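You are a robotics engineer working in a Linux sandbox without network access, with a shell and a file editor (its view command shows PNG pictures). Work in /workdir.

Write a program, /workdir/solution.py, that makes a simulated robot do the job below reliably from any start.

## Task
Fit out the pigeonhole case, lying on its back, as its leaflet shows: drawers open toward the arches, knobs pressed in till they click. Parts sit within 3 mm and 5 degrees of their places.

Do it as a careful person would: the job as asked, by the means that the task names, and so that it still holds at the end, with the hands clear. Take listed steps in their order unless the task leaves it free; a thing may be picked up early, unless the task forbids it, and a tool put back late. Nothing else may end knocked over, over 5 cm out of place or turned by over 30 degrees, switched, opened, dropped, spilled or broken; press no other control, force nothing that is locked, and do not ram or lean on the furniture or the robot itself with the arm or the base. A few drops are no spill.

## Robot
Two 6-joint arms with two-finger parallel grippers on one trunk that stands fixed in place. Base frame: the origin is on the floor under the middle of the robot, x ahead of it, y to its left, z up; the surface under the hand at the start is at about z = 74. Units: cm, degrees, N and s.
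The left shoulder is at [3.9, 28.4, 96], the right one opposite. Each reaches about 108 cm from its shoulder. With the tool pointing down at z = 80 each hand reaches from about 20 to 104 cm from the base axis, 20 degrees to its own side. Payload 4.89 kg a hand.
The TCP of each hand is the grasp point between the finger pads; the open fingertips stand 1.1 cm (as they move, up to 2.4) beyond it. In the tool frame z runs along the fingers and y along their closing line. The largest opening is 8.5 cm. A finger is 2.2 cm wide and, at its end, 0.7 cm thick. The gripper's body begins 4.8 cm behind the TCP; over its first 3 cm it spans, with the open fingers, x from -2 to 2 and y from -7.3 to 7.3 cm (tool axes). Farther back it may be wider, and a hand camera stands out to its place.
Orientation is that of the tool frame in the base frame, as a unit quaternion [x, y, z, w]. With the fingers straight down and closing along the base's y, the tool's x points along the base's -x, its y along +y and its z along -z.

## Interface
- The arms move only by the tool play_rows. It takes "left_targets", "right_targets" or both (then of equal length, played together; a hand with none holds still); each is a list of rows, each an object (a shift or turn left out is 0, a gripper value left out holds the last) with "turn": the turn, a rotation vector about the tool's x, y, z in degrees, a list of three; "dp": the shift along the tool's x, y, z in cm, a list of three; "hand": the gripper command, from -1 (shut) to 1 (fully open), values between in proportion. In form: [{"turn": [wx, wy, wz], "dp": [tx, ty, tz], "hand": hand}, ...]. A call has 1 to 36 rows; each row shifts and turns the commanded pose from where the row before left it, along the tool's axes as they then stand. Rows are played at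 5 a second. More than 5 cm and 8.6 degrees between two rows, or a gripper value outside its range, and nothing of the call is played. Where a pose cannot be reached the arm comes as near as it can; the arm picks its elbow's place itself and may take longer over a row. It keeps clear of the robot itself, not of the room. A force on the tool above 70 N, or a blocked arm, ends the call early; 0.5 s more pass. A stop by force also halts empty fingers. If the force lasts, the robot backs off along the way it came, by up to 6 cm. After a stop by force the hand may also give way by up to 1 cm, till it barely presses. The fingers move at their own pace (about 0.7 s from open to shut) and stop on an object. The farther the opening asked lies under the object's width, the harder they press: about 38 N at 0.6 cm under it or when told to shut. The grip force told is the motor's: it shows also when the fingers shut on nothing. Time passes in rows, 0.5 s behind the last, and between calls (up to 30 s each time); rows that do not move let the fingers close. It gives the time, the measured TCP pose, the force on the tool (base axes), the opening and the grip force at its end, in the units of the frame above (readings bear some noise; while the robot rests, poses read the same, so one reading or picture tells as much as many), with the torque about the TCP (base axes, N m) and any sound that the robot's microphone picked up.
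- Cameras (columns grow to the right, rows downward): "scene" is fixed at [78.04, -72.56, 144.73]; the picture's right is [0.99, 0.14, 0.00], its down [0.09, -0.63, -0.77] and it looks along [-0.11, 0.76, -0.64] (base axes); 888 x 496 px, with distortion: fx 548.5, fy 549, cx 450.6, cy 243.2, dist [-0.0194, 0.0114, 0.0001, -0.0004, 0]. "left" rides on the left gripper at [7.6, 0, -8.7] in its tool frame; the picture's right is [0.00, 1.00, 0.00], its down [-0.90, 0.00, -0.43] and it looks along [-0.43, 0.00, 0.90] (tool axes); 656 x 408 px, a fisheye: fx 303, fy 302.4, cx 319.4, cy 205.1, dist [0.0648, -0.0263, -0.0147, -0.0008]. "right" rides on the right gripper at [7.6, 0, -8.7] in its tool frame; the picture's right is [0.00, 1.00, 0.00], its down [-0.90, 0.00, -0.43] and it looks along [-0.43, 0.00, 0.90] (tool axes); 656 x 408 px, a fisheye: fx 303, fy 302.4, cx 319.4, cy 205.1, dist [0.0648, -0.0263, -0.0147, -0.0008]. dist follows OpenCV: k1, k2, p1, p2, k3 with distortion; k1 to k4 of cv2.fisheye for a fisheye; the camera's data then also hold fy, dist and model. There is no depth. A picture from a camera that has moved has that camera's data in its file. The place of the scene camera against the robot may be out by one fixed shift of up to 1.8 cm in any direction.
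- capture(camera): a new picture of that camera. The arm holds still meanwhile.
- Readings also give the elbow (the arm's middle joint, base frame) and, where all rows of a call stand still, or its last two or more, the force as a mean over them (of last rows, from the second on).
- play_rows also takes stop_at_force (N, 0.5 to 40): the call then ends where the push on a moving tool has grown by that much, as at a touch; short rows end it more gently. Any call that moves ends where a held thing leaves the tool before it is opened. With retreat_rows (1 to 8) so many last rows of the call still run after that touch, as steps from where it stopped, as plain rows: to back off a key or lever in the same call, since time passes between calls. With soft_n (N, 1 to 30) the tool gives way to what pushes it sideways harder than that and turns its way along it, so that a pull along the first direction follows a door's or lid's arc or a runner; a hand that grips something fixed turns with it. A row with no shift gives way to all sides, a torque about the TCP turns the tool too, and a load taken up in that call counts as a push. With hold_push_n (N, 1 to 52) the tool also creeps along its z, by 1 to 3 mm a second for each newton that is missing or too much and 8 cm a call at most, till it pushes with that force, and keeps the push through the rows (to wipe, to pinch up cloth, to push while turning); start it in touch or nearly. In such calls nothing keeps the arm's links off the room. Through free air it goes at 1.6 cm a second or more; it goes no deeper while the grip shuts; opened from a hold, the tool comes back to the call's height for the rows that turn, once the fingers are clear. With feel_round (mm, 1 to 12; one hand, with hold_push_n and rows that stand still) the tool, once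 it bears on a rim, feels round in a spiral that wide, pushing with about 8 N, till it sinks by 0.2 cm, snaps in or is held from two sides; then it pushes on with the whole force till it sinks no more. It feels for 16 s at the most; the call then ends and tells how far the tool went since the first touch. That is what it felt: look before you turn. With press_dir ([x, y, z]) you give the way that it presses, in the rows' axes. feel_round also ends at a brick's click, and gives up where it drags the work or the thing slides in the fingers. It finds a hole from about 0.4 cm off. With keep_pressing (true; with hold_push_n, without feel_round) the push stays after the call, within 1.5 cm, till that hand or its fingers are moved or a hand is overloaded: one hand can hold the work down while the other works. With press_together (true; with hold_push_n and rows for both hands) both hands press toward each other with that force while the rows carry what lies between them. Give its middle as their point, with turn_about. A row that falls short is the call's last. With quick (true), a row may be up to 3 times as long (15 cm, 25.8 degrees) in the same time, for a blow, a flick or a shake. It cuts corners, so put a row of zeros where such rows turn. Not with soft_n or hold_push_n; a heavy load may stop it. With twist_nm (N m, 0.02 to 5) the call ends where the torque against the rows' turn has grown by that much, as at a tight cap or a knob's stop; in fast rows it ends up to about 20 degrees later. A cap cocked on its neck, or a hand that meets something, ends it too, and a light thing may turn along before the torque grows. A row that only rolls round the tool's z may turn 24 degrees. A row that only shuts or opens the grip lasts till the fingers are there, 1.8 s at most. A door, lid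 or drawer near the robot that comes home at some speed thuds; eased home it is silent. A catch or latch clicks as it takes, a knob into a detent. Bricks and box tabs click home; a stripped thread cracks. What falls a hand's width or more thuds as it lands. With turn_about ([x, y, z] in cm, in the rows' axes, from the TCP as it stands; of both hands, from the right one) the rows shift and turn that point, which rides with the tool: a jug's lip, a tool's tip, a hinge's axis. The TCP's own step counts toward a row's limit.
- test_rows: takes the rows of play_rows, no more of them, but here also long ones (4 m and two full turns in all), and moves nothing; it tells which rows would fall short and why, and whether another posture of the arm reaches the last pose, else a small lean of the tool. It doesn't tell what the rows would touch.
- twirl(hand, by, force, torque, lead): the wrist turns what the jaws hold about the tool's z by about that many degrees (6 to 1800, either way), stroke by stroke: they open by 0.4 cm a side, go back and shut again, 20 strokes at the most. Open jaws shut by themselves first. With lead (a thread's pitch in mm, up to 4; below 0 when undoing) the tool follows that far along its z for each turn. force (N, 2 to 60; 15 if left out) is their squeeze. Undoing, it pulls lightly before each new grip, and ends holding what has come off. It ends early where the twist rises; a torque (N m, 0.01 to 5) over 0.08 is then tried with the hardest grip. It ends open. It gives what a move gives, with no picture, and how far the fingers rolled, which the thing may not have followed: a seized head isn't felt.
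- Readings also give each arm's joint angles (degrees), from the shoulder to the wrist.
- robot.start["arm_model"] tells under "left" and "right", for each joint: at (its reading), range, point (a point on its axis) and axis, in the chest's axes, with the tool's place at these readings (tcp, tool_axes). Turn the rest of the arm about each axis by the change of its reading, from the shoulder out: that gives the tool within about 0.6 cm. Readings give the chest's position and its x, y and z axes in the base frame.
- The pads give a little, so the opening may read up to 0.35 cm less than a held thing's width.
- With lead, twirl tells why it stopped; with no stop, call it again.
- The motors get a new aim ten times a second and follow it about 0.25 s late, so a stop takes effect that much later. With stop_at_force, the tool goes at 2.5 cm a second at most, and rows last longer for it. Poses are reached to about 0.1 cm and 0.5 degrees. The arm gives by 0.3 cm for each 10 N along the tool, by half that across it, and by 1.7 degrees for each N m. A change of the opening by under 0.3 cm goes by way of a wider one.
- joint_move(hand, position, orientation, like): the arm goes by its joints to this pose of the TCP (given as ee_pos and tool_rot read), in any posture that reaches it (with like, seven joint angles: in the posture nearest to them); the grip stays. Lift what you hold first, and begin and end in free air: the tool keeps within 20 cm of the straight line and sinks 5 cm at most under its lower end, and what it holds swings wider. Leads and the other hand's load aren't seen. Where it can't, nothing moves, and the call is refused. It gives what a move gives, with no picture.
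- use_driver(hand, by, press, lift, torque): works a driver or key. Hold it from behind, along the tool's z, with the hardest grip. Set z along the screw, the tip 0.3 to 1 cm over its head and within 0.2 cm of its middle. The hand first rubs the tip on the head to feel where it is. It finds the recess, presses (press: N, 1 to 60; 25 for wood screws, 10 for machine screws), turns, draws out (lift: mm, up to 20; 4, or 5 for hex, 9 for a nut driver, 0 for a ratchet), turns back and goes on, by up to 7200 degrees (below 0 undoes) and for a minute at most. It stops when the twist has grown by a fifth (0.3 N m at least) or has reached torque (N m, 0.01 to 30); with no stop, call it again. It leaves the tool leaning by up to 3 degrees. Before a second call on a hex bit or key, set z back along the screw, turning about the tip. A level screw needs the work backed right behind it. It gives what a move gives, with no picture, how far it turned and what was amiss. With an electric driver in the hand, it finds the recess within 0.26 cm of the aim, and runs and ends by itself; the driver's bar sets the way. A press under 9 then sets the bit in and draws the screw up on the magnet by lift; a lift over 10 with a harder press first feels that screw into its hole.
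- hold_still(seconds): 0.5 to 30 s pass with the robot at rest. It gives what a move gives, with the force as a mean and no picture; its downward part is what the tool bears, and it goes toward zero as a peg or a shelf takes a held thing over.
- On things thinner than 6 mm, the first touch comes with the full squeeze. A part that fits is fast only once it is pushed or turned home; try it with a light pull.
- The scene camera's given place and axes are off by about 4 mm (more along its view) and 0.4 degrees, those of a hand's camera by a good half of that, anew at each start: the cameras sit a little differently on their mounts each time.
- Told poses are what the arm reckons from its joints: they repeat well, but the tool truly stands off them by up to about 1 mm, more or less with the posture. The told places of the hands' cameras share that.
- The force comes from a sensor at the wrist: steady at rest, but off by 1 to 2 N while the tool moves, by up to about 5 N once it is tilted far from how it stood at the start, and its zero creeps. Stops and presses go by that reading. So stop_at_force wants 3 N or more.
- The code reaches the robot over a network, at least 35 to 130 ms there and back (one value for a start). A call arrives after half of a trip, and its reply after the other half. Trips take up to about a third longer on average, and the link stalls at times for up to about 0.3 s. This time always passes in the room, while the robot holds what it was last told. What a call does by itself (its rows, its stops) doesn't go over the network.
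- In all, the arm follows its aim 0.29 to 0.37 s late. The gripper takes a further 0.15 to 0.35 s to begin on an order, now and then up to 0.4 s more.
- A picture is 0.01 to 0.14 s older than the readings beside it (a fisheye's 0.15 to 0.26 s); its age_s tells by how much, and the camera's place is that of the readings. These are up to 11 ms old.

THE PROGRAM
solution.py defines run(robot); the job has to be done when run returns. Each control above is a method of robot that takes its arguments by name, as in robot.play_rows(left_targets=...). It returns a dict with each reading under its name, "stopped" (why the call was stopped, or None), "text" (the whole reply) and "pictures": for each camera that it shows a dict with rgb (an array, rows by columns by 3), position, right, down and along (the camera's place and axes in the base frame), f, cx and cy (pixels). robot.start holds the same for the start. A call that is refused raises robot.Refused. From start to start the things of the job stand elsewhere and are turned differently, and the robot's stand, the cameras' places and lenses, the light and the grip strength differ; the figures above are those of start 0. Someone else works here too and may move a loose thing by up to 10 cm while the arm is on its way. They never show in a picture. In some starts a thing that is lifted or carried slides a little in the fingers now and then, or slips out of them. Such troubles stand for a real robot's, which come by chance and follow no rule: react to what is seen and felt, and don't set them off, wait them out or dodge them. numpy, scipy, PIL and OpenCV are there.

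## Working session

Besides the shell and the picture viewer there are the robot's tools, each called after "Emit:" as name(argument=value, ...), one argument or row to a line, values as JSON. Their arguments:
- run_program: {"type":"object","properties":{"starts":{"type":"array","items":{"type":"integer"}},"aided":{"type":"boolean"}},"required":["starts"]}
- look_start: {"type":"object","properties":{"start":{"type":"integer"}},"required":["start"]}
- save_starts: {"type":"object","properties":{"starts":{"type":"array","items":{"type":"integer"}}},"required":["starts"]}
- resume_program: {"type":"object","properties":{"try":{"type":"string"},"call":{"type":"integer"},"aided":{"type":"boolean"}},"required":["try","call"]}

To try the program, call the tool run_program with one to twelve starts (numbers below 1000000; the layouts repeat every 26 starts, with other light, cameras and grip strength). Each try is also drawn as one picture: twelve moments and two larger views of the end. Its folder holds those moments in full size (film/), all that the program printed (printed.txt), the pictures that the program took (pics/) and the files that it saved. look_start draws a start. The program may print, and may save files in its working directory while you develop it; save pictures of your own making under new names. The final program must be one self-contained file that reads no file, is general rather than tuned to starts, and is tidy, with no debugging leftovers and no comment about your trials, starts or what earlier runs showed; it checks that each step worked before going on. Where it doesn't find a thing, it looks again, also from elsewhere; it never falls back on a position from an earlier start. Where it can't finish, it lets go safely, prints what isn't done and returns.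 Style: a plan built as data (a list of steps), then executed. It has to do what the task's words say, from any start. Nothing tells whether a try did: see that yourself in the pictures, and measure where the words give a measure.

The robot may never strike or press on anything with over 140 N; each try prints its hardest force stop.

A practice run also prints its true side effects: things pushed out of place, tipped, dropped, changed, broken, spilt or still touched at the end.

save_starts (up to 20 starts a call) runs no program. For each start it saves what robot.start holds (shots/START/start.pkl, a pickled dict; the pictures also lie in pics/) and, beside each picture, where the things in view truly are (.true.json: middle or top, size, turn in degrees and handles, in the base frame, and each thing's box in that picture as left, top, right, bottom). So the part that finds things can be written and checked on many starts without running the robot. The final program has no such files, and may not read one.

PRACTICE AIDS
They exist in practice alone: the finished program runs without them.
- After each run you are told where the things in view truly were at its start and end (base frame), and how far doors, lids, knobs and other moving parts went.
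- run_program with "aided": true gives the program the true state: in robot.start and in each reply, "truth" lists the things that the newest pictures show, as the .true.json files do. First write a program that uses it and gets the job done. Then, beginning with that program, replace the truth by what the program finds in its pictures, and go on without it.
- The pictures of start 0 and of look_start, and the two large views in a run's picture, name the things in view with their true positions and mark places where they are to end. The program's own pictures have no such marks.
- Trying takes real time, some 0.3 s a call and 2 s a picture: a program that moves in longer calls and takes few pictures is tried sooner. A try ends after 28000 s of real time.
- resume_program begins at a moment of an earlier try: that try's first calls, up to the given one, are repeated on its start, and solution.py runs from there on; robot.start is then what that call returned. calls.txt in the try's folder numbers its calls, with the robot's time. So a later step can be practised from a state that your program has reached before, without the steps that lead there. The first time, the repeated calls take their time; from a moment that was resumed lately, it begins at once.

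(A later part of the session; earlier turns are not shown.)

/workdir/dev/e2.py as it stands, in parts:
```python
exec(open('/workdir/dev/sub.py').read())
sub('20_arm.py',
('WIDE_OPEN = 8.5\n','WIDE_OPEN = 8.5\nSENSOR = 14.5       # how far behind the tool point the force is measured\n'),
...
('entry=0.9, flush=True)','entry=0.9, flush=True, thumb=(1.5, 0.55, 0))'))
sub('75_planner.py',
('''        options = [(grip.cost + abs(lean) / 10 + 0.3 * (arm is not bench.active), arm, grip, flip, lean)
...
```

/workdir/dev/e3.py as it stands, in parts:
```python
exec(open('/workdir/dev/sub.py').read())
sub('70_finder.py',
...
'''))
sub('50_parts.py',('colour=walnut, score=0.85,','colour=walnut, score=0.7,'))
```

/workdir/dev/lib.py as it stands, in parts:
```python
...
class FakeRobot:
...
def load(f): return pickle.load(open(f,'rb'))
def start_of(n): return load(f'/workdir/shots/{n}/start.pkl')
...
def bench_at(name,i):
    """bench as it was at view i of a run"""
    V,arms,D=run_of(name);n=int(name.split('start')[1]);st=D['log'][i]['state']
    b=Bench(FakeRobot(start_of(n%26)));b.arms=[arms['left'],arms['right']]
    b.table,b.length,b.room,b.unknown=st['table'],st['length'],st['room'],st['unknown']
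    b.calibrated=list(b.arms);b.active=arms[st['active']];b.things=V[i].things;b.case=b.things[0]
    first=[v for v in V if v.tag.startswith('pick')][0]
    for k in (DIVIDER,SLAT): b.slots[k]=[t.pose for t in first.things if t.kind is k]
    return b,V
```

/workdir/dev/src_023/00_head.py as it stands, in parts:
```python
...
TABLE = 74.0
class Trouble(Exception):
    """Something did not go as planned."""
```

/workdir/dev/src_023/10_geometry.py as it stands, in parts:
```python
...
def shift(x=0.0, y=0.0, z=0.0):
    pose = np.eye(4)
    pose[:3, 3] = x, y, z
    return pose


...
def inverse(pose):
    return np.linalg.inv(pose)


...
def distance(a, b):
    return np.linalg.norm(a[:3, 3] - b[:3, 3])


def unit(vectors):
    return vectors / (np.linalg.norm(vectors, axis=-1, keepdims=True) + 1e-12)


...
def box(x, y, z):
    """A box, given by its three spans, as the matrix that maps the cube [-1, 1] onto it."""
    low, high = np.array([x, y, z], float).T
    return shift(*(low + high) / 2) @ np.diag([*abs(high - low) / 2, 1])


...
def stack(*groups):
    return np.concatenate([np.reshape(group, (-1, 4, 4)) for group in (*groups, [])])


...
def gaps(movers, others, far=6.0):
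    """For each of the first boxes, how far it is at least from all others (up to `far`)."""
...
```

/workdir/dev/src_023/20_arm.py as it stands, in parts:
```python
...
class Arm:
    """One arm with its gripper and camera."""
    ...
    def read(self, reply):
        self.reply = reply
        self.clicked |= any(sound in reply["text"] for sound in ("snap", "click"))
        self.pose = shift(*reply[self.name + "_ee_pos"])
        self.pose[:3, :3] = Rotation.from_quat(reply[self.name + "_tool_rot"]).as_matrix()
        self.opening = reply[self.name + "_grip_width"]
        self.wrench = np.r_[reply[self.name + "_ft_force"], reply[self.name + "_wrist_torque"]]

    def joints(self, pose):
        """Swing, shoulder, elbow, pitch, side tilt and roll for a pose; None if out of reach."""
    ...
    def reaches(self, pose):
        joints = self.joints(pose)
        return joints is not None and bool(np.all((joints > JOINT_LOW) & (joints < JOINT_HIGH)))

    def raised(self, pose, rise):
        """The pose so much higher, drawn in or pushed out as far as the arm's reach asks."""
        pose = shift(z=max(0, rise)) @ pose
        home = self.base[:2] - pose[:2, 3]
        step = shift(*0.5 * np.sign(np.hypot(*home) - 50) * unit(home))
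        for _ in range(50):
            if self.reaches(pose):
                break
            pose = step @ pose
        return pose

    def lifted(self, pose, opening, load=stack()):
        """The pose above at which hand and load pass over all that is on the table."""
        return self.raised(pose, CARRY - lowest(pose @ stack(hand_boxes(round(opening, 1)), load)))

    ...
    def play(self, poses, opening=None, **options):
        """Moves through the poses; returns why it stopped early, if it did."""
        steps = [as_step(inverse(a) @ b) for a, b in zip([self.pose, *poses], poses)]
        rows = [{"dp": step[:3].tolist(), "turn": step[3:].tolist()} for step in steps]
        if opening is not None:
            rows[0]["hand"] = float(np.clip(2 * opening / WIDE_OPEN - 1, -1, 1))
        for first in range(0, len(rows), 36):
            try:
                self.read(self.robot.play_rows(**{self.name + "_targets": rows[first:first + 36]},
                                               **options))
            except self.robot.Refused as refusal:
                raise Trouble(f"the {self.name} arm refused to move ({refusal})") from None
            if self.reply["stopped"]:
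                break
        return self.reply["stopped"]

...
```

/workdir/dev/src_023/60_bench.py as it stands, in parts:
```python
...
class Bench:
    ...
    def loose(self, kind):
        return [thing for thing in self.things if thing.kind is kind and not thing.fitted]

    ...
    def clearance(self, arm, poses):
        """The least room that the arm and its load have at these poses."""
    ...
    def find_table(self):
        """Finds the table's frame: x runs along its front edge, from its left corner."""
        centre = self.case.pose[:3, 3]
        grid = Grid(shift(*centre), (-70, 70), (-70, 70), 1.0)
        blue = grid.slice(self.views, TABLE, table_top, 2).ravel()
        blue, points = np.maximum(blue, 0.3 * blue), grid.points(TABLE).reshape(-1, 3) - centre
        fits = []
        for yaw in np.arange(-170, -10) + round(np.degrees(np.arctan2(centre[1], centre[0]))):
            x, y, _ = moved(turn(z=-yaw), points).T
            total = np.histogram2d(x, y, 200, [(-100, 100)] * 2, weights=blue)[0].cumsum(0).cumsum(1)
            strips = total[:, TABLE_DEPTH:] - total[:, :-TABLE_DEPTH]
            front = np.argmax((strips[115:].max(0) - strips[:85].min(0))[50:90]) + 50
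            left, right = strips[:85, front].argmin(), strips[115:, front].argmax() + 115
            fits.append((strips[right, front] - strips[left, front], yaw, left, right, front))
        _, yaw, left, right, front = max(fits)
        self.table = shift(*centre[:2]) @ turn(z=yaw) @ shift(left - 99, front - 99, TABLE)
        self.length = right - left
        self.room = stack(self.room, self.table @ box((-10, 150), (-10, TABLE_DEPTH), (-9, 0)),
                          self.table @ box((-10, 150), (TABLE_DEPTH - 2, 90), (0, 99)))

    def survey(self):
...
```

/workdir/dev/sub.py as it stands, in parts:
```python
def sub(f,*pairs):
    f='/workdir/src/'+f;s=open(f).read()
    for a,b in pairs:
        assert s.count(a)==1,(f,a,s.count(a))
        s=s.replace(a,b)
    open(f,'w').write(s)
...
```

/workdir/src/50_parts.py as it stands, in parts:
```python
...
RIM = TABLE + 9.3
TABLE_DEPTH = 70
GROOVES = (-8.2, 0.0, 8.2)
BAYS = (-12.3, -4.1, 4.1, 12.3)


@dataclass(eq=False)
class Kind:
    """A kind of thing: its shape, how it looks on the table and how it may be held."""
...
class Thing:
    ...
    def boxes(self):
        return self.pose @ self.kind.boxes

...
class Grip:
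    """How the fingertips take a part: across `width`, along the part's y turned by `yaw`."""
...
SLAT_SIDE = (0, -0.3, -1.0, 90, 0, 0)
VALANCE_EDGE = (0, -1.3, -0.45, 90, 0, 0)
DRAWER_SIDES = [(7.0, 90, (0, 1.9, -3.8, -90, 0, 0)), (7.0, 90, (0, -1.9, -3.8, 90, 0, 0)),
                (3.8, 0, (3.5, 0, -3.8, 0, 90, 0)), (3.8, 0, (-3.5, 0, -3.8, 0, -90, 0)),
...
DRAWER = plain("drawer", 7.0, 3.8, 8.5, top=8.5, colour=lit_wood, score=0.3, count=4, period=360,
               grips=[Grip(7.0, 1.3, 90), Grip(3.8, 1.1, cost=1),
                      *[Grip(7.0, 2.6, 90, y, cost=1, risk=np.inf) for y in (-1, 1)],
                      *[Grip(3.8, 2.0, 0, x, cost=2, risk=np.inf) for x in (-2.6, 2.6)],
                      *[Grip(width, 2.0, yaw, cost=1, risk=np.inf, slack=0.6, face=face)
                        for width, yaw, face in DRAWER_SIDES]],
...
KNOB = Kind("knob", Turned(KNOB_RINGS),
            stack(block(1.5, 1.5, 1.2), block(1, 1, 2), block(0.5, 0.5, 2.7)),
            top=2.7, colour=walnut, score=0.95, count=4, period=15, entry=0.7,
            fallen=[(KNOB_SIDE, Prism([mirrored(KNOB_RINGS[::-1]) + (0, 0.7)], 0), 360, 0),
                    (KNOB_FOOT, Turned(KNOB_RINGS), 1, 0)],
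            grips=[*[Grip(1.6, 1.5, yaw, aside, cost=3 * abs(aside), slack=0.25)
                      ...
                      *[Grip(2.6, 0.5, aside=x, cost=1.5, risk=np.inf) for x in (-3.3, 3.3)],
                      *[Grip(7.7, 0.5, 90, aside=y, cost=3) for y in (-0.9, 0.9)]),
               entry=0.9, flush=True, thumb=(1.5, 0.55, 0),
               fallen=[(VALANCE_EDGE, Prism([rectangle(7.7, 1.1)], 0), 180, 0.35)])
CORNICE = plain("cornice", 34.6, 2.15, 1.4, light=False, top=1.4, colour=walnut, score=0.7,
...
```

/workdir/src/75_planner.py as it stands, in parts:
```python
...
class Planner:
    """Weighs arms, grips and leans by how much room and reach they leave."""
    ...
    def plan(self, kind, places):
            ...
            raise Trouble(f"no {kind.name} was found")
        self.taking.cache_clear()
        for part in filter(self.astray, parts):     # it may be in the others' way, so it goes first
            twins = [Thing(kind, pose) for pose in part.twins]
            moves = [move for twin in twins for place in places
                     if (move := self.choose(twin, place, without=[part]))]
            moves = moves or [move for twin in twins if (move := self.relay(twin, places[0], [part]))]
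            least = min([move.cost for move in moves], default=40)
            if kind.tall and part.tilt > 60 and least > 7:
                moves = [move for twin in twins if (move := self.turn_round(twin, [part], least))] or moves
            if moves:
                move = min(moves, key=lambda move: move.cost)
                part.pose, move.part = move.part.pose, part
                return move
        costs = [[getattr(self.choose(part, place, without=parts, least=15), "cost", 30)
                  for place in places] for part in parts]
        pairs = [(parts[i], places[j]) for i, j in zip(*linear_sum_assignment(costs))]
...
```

```bash
cd /workdir && export OMP_NUM_THREADS=1 && cat > /tmp/e1.py <<'E'
exec(open('/workdir/dev/sub.py').read())
sub('20_arm.py',
('''        pose = shift(z=max(0, rise)) @ pose
        home = self.base[:2] - pose[:2, 3]
        step = shift(*0.5 * np.sign(np.hypot(*home) - 50) * unit(home))
        for _ in range(50):
            if self.reaches(pose):
                break
            pose = step @ pose
        return pose
''','''        pose = shift(z=max(0, rise)) @ pose
        home = self.base[:2] - pose[:2, 3]
        way = np.sign(np.hypot(*home) - 50) * unit(home)
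        farthest = 3 + min(rise, 22)
        return next(filter(self.reaches, (shift(*way * k) @ pose for k in np.arange(0, farthest, 0.5))), pose)
'''),
('''            if self.reply["stopped"]:
                break
''','''            if "blocked" in self.reply["text"]:
                raise Trouble(f"the {self.name} arm was blocked")
            if self.reply["stopped"]:
                break
'''))
sub('50_parts.py',
('''TABLE_DEPTH = 70
''','''TABLE_DEPTH = 70
FURNITURE = stack(box((-10, 150), (-10, TABLE_DEPTH), (-9, 0)),     # in the table's frame: its top,
                  box((-10, 150), (TABLE_DEPTH - 2, 90), (0, 99)),  # the walls behind and beside it,
                  box((119, 150), (-150, 90), (0, 99)),
                  *[box((x, 150), (-150, -25), (-9, top))           # and the slanting bureau
                    for x, top in ((64, 17), (72, 24.5), (82, 32))])
'''),
("VALANCE_EDGE = (0, -1.3, -0.45, 90, 0, 0)\n","VALANCE_EDGES = [(0, -1.3, -0.45, 90, 0, 0), (0, 1.3, -0.45, -90, 0, 0)]\n"),
("fallen=[(VALANCE_EDGE,","fallen=[(VALANCE_EDGES[0],"),
('''for y in (-0.9, 0.9)]),''','''for y in (-0.9, 0.9)],
                      *[Grip(width, 2.0, yaw, cost=1, risk=np.inf, face=face)
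                        for width, yaw in ((7.7, 90), (0.9, 0)) for face in VALANCE_EDGES]),'''))
sub('60_bench.py',
('''        self.room = stack(self.room, self.table @ box((-10, 150), (-10, TABLE_DEPTH), (-9, 0)),
                          self.table @ box((-10, 150), (TABLE_DEPTH - 2, 90), (0, 99)))
''','''        self.room = stack(self.room, self.table @ FURNITURE)
'''))
sub('75_planner.py',("if kind.tall and part.tilt > 60 and least > 7:","if kind is not KNOB and part.tilt > 60 and least > 8:"))
E
python /tmp/e1.py; sed -i 's/^    b.room=stack(b.room,b.table@box.*$/    b.room=stack(b.room,b.table@FURNITURE)/; s/^    b.calibrated=list(b.arms);b.active=arms\[st/    b.room=stack(b.room[:1],b.table@FURNITURE)\n&/' dev/lib.py
cat > dev/t79.py <<'E'
exec(open('/workdir/dev/lib.py').read())
def note(*a): pass
for f in sorted(glob.glob('/workdir/runs/02[23]_start*')):
    name=os.path.basename(f);D=load(f+'/log.pkl');T=D['end']['table'];r=FakeRobot(start_of(0));A={k:Arm(r,k) for k in('left','right')}
    g=[(gaps(A[d['arm']].boxes(d['hand'],d['opening']),T@FURNITURE[2:],20).min(),i,d['tag'].split('/')[1]) for i,d in enumerate(D['log']) if A[d['arm']].joints(d['hand']) is not None]
    print(name[4:],[(round(a,1),i,t) for a,i,t in sorted(g)[:2]],end='; ')
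print()
b,V=bench_at('024_start7',22);P=Planner(b);v=V[24];arm=v.arm
part=min(b.loose(DRAWER),key=lambda t:distance(t.pose,v.hand));b.things.remove(part);arm.load=Thing(DRAWER,inverse(v.hand)@part.pose);arm.opening=7.05
arm.pose=arm.lifted(v.hand,8.4,arm.load.boxes);print(arm.pose[:3,3],arm.joints(arm.pose),b.clearance(arm,[arm.pose]))
for h in (18,24,30,36,42):
    p=arm.raised(arm.pose,TABLE+h-arm.pose[2,3]);print(h,p[:3,3],arm.joints(p),b.clearance(arm,[p]))
E
python dev/t79.py; sh dev/nt.sh 024_start7 -E "lay |recover" | head -2
```

```text
start27 [(np.int64(4), 101, 'carry_out'), (np.int64(5), 100, 'carry_out')]; start28 [(np.int64(-5), 152, 'carry_out'), (np.int64(-5), 153, 'carry_out')]; start30 [(np.int64(8), 63, 'carry_out'), (np.int64(8), 64, 'carry_out')]; start32 [(np.int64(12), 144, 'carry_out'), (np.int64(13), 1, 'run')]; start33 [(np.int64(17), 1, 'run'), (np.int64(17), 95, 'carry_out')]; start34 [(np.int64(-4), 142, 'carry_out'), (np.int64(-3), 143, 'carry_out')]; start35 [(np.int64(-2), 140, 'carry_out'), (np.int64(-2), 141, 'carry_out')]; start38 [(np.int64(-1), 155, 'carry_out'), (np.int64(-1), 156, 'carry_out')]; start45 [(np.int64(1), 124, 'carry_out'), (np.int64(1), 125, 'carry_out')]; start48 [(np.int64(5), 108, 'carry_out'), (np.int64(5), 109, 'carry_out')]; start49 [(np.int64(3), 106, 'carry_out'), (np.int64(3), 107, 'carry_out')]; start51 [(np.int64(13), 139, 'carry_out'), (np.int64(13), 140, 'carry_out')]; start52 [(np.int64(6), 147, 'carry_out'), (np.int64(6), 148, 'carry_out')]; start55 [(np.int64(8), 131, 'carry_out'), (np.int64(8), 132, 'carry_out')]; start56 [(np.int64(5), 100, 'carry_out'), (np.int64(5), 101, 'carry_out')]; start57 [(np.int64(9), 95, 'carry_out'), (np.int64(9), 96, 'carry_out')]; start59 [(np.int64(15), 139, 'pick'), (np.int64(17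), 95, 'carry_out')]; start60 [(np.int64(-4), 142, 'carry_out'), (np.int64(-4), 143, 'carry_out')]; start62 [(np.int64(17), 109, 'carry_out'), (np.int64(17), 110, 'carry_out')]; start63 [(np.int64(4), 148, 'carry_out'), (np.int64(5), 103, 'carry_out')]; start67 [(np.int64(2), 152, 'carry_out'), (np.int64(2), 153, 'carry_out')]; start69 [(np.int64(12), 59, 'carry_out'), (np.int64(12), 60, 'carry_out')]; start71 [(np.int64(1), 112, 'carry_out'), (np.int64(1), 113, 'carry_out')]; start73 [(np.int64(-6), 158, 'carry_out'), (np.int64(-6), 159, 'carry_out')]; 
[ 63.66 -22.04  94.94] [ 6.25 42.64 58.14 39.8  89.6   0.25] 2.800000000000022
18 [ 63.66 -22.04  94.94] [ 6.25 42.64 58.14 39.8  89.6   0.25] 2.800000000000022
24 [ 63.66 -22.04  98.  ] [ 6.25 41.88 54.93 39.8  89.6   0.25] 5.860000000000024
30 [ 63.66 -22.04 104.  ] [ 6.25 41.41 46.95 39.8  89.6   0.25] 6.0
36 [ 63.66 -22.04 110.  ] [ 6.25 42.81 35.68 39.8  89.6   0.25] 6.0
42 [ 63.66 -22.04 116.  ] [ 6.25 48.78 15.53 39.8  89.6   0.25] 6.0
v21 lay drawer True right [62.24 -22.21 82.50] 0 G(7.0,2.6,90,-1,0.0) False 40 50 7.73
v27 lay drawer True right [30.91 -3.69 82.50] 0 G(7.0,1.3,90,0.0,0.0) False 30 60 8.72
```

```bash
cd /workdir && wc -l src/*.py && cat src/00_head.py src/10_geometry.py src/20_arm.py
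```

```text
   24 src/00_head.py
  111 src/10_geometry.py
  189 src/20_arm.py
  187 src/30_view.py
  195 src/40_shapes.py
   68 src/45_rods.py
  222 src/50_parts.py
  210 src/60_bench.py
  186 src/70_finder.py
  187 src/75_planner.py
  381 src/80_fitter.py
 1960 total
"""Fits out the pigeonhole case as its leaflet shows.

The hand cameras find the case and the parts.  A list of steps, one for each part in
the leaflet's order, is then worked through: choose a grasp that suits both ends of the
way, pick the part, measure it in the fingers, feel it into its place and check it.
Lengths are in cm, angles in degrees, forces in N; poses are 4 x 4 matrices.
"""
import contextlib
import functools
import itertools
from dataclasses import dataclass

import cv2
import numpy as np
from scipy.optimize import linear_sum_assignment
from scipy.spatial.transform import Rotation

TABLE = 74.0


class Trouble(Exception):
    """Something did not go as planned."""


# ---------------------------------------------------------------------------- geometry

def shift(x=0.0, y=0.0, z=0.0):
    pose = np.eye(4)
    pose[:3, 3] = x, y, z
    return pose


def turn(x=0.0, y=0.0, z=0.0):
    pose = np.eye(4)
    pose[:3, :3] = cv2.Rodrigues(np.radians([x, y, z]).astype(float))[0]
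    return pose


def inverse(pose):
    return np.linalg.inv(pose)


def moved(pose, points):
    return np.asarray(points, float) @ pose[:3, :3].T + pose[:3, 3]


def as_step(pose):
    """A pose as six numbers: its shift and its rotation vector."""
    return np.r_[pose[:3, 3], np.degrees(Rotation.from_matrix(pose[:3, :3]).as_rotvec())]


def as_pose(step):
    return shift(*step[:3]) @ turn(*step[3:])


def heading(pose):
    return np.degrees(np.arctan2(pose[1, 0], pose[0, 0]))


def slope(axis):
    """The angle between an axis and the upright."""
    return np.degrees(np.arccos(np.clip(axis[2], -1, 1)))


def distance(a, b):
    return np.linalg.norm(a[:3, 3] - b[:3, 3])


def unit(vectors):
    return vectors / (np.linalg.norm(vectors, axis=-1, keepdims=True) + 1e-12)


def line(start, goal, pace=3.0, spin=6.0):
    """Poses on the straight way to the goal, at most `pace` and `spin` apart."""
    step = as_step(inverse(start) @ goal)
    count = int(np.ceil(max(np.linalg.norm(step[:3]) / pace, np.linalg.norm(step[3:]) / spin, 1)))
    return [start @ as_pose(step * (k + 1) / count) for k in range(count)]


def box(x, y, z):
    """A box, given by its three spans, as the matrix that maps the cube [-1, 1] onto it."""
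    low, high = np.array([x, y, z], float).T
    return shift(*(low + high) / 2) @ np.diag([*abs(high - low) / 2, 1])


CORNERS = np.array(list(itertools.product((-1, 1), repeat=3)))


def stack(*groups):
    return np.concatenate([np.reshape(group, (-1, 4, 4)) for group in (*groups, [])])


def lowest(boxes):
    return (boxes[:, 2, 3] - abs(boxes[:, 2, :3]).sum(1)).min()


def highest(boxes):
    return -lowest(-boxes)


def gaps(movers, others, far=6.0):
    """For each of the first boxes, how far it is at least from all others (up to `far`)."""
    least = np.full(len(movers), far)
    size_a, size_b = (np.linalg.norm(b[:, :3, :3], axis=1) for b in (movers, others))
    span_a, span_b = (abs(b[:, :3, :3]).sum(2) for b in (movers, others))
    apart = abs(others[None, :, :3, 3] - movers[:, None, :3, 3]) - span_a[:, None] - span_b
    i, j = np.nonzero(apart.max(2) < far)
    a, b = movers[i, :3, :3].swapaxes(1, 2), others[j, :3, :3].swapaxes(1, 2)
    dirs_a, dirs_b = a / size_a[i, :, None], b / size_b[j, :, None]
    crossed = unit(np.cross(dirs_a[:, :, None], dirs_b[:, None]).reshape(-1, 9, 3))
    axes = np.concatenate([dirs_a, dirs_b, crossed], 1)
    between = (others[j, :3, 3] - movers[i, :3, 3])[:, None]
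    along = abs(axes @ np.concatenate([between, a, b], 1).swapaxes(1, 2))
    room = np.where(abs(axes).sum(2) > 0.9, along[..., 0] - along[..., 1:].sum(2), -far)
    np.minimum.at(least, i, room.max(1))
    return least


def within(points, boxes, margin):
    """Which points lie in one of the boxes, or within a margin of it."""
    return np.any([np.all(abs(moved(inverse(one), points)) < 1 + margin / np.linalg.norm(one[:3, :3], axis=0), -1)
                   for one in boxes], 0)


def hidden(eye, points, boxes):
    """Which points lie behind one of the boxes, seen from the eye."""
    covered = np.zeros(len(points), bool)
    for into in np.linalg.inv(boxes):
        start, way = moved(into, eye)[:, None], into[:3, :3] @ (points - eye).T + 1e-12
        first, second = (-1 - start) / way, (1 - start) / way
        enter, leave = np.minimum(first, second).max(0), np.maximum(first, second).min(0)
        covered |= (enter < leave) & (enter < 1) & (leave > 0)
    return covered


# ------------------------------------------------------------------------------- robot

UPPER_ARM, FOREARM, WRIST_SIDE, WRIST_LINK, HAND_LENGTH = 42.5, 39.2, 13.4, 10.0, 24.2
JOINT_LOW = np.array([-150, -60, 12, -75, 25, -171])
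JOINT_HIGH = np.array([150, 105, 157, 40, 155, 171])
WIDE_OPEN = 8.5
CARRY = TABLE + 13.0
SENSOR = 14.5       # how far behind the tool point the force is measured


def down(x, y, z, yaw=0.0, lean=0.0):
    """The fingers point down, the camera looks toward `yaw`; `lean` tips them that way."""
    return shift(x, y, z) @ turn(z=yaw) @ turn(y=180 - lean)


def fingertip(opening):
    """How far the fingertips stand beyond the tool point."""
    return np.sqrt(5.7 ** 2 - (opening / 2 - 0.6) ** 2) - 3.268


@functools.lru_cache(maxsize=None)
def hand_boxes(opening):
    """The gripper in the tool frame: two fingertips, two fingers, links, body, camera."""
    half, end = opening / 2, fingertip(opening)
    elbow = np.array([half + 3.1, end - 4.1])
    knuckle = np.array([6.2 + 0.07 * opening, -5.8 - 0.3 * opening])
    dy, dz = knuckle - elbow
    link = (shift(0, *elbow) @ turn(x=np.degrees(np.arctan2(dz, dy)))
            @ box((-2, 2), (0, np.hypot(dy, dz)), (-2, 0)))
    side = stack(box((-1.1, 1.1), (half, half + 0.8), (end - 0.7, end)),
                 box((-1.1, 1.1), (half, half + 1.25), (end - 3.8, end - 0.7)),
                 box((-2, 2), (half, half + 3.1), (-8.5, end - 3.8)), link)
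    return stack(np.stack([side, np.diag([1, -1, 1, 1]) @ side], 1),
                 box((-2, 2), (-3.9, 3.9), (-8.5, -4.8)),
                 box((-3.8, 3.8), (-3.8, 3.8), (-HAND_LENGTH - 5, -8.3)),
                 box((-5.7, 10.3), (-2, 2), (-11.8, -7.9)))


class Arm:
    """One arm with its gripper and camera."""

    def __init__(self, robot, name):
        self.robot, self.name = robot, name
        self.side = 1 if name == "left" else -1
        self.base = np.array(robot.start["chest position"]) + [6.0, 42.0 * self.side, 0.0]
        self.clicked = False
        self.read(robot.start)
        self.mount = inverse(self.pose) @ View.told_pose(robot.start["pictures"][name])
        self.rest = down(self.base[0] + 30, self.base[1] + 4 * self.side, TABLE + 44)
        self.parked = self.boxes(self.rest, WIDE_OPEN)
        self.load = None        # the part in the fingers, with its pose in the tool's frame

    def read(self, reply):
        self.reply = reply
        self.clicked |= any(sound in reply["text"] for sound in ("snap", "click"))
        self.pose = shift(*reply[self.name + "_ee_pos"])
        self.pose[:3, :3] = Rotation.from_quat(reply[self.name + "_tool_rot"]).as_matrix()
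        self.opening = reply[self.name + "_grip_width"]
        self.wrench = np.r_[reply[self.name + "_ft_force"], reply[self.name + "_wrist_torque"]]

    def joints(self, pose):
        """Swing, shoulder, elbow, pitch, side tilt and roll for a pose; None if out of reach."""
        x, _, z, point = pose[:3].T
        wrist = point - HAND_LENGTH * z - self.base
        radius = np.hypot(*wrist[:2])
        if radius <= WRIST_SIDE:
            return None
        swing = np.arctan2(wrist[1], wrist[0]) + np.arcsin(WRIST_SIDE * self.side / radius)
        out = np.array([np.cos(swing), np.sin(swing), 0])
        pitch = np.arctan2(-z @ out, -z[2])
        tilt = np.arccos(self.side * (z[0] * out[1] - z[1] * out[0]))
        link = np.cos(pitch) * out - [0, 0, np.sin(pitch)]
        ahead, up = (wrist - WRIST_LINK * link) @ out, (wrist - WRIST_LINK * link)[2]
        bend = (ahead ** 2 + up ** 2 - UPPER_ARM ** 2 - FOREARM ** 2) / (2 * UPPER_ARM * FOREARM)
        if abs(bend) > 1:
            return None
        elbow = np.arccos(bend)
        shoulder = np.arctan2(ahead, up) - np.arctan2(FOREARM * np.sin(elbow),
                                                      UPPER_ARM + FOREARM * bend)
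        roll = np.arctan2(link @ pose[:3, 1], -link @ x)
        return np.degrees([swing, shoulder, elbow, pitch, tilt, roll])

    def reaches(self, pose):
        joints = self.joints(pose)
        return joints is not None and bool(np.all((joints > JOINT_LOW) & (joints < JOINT_HIGH)))

    def raised(self, pose, rise):
        """The pose so much higher, drawn in or pushed out as far as the arm's reach asks."""
        pose = shift(z=max(0, rise)) @ pose
        home = self.base[:2] - pose[:2, 3]
        way = np.sign(np.hypot(*home) - 50) * unit(home)
        farthest = 3 + min(rise, 22)
        return next(filter(self.reaches, (shift(*way * k) @ pose for k in np.arange(0, farthest, 0.5))), pose)

    def lifted(self, pose, opening, load=stack()):
        """The pose above at which hand and load pass over all that is on the table."""
        return self.raised(pose, CARRY - lowest(pose @ stack(hand_boxes(round(opening, 1)), load)))

    def frames(self, joints):
        """The frames of the forearm's end, the wrist and the tool."""
        swing, shoulder, elbow, pitch, tilt, roll = joints
        forearm = (shift(*self.base) @ turn(z=swing) @ turn(y=shoulder) @ shift(z=UPPER_ARM)
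                   @ turn(y=elbow) @ shift(z=FOREARM))
        wrist = forearm @ turn(y=pitch - shoulder - elbow) @ shift(y=-WRIST_SIDE * self.side)
        tool = (wrist @ shift(WRIST_LINK) @ turn(x=self.side * (tilt - 90)) @ turn(y=180)
                @ turn(z=roll) @ shift(z=HAND_LENGTH))
        return forearm, wrist, tool

    def link_boxes(self, pose):
        forearm, wrist, _ = self.frames(self.joints(pose))
        return stack(forearm @ box((-4.5, 4.5), (-5.5, 5.5), (-FOREARM, 4.5)),
                     wrist @ box((-5.5, WRIST_LINK), (-4.5, 4.5), (-4.5, 4.5)),
                     wrist @ box((-4.5, 4.5), (0, WRIST_SIDE * self.side), (-4.5, 4.5)))

    def boxes(self, pose, opening):
        return stack(pose @ hand_boxes(round(opening, 1)), self.link_boxes(pose))

    def swept(self, start, goal):
        """Poses one row apart on the joints' straight way, slow at both ends."""
        first, last = self.joints(start), self.joints(goal)
        fine = [self.frames(first + (last - first) * t)[2] for t in np.linspace(0, 1, 9)]
        steps = np.array([as_step(inverse(a) @ b) for a, b in zip(fine, fine[1:])])
        count = 8 * max(np.linalg.norm(steps[:, :3], axis=1).max() / 3.2,
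                        np.linalg.norm(steps[:, 3:], axis=1).max() / 6.0)
        count = int(np.ceil(count)) + 1
        even = np.arange(1, count + 1) / count
        eased = even - 0.25 * np.sin(2 * np.pi * even) / (2 * np.pi)
        return [self.frames(first + (last - first) * t)[2] for t in eased]

    def play(self, poses, opening=None, **options):
        """Moves through the poses; returns why it stopped early, if it did."""
        steps = [as_step(inverse(a) @ b) for a, b in zip([self.pose, *poses], poses)]
        rows = [{"dp": step[:3].tolist(), "turn": step[3:].tolist()} for step in steps]
        if opening is not None:
            rows[0]["hand"] = float(np.clip(2 * opening / WIDE_OPEN - 1, -1, 1))
        for first in range(0, len(rows), 36):
            try:
                self.read(self.robot.play_rows(**{self.name + "_targets": rows[first:first + 36]},
                                               **options))
            except self.robot.Refused as refusal:
                raise Trouble(f"the {self.name} arm refused to move ({refusal})") from None
            if "blocked" in self.reply["text"]:
                raise Trouble(f"the {self.name} arm was blocked")
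            if self.reply["stopped"]:
                break
        return self.reply["stopped"]

    def move(self, goal, pace=3.0, **options):
        return self.play(line(self.pose, goal, pace), **options)

    def step(self, *poses):
        """Moves and then rests for a moment, which steadies the force that is read."""
        self.play([*poses, poses[-1], poses[-1]])

    def settle(self, goal, point=np.eye(4)):
        """Takes out what friction in the joints has left of a point's way to its goal."""
        for _ in range(5):
            left = as_step(inverse(self.pose @ point) @ goal @ point)
            if np.linalg.norm(left[:3]) < 0.05 and np.linalg.norm(left[3:]) < 0.25:
                break
            self.move(self.pose @ point @ as_pose(0.8 * left) @ inverse(point))

    def contact(self, free, point):
        """What bears on a point of the load, against the reading `free` taken in the air.

        Returns the force, the twist about the upright through the point (N cm) and the torque
        about the closing line.  The force reading wanders by a newton, the torque about the
        sensor hardly at all, so only what both bear out is believed.
        """
        force, torque = np.split((self.wrench - free) * (1, 1, 1, 100, 100, 100), 2)
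        behind = -SENSOR * self.pose[:3, 2]
        lever = self.pose[:3, 3] + behind - point
        at_sensor = torque - np.cross(behind, force)
        at_point = at_sensor + np.cross(lever, force)
        levered = force - np.cross(at_point, lever) / (lever @ lever)
        return (np.r_[np.median([0 * force, force, levered], 0)[:2], force[2]], at_point[2],
                min(abs(np.array([torque, at_sensor]) @ self.pose[:3, 1])))

    def grip(self, opening):
        self.play([self.pose], opening)

    def wait(self, seconds=0.5):
        self.read(self.robot.hold_still(seconds=seconds))

    def look(self):
        self.wait()
        return View(self.robot.capture(camera=self.name)["pictures"][self.name], self)
```

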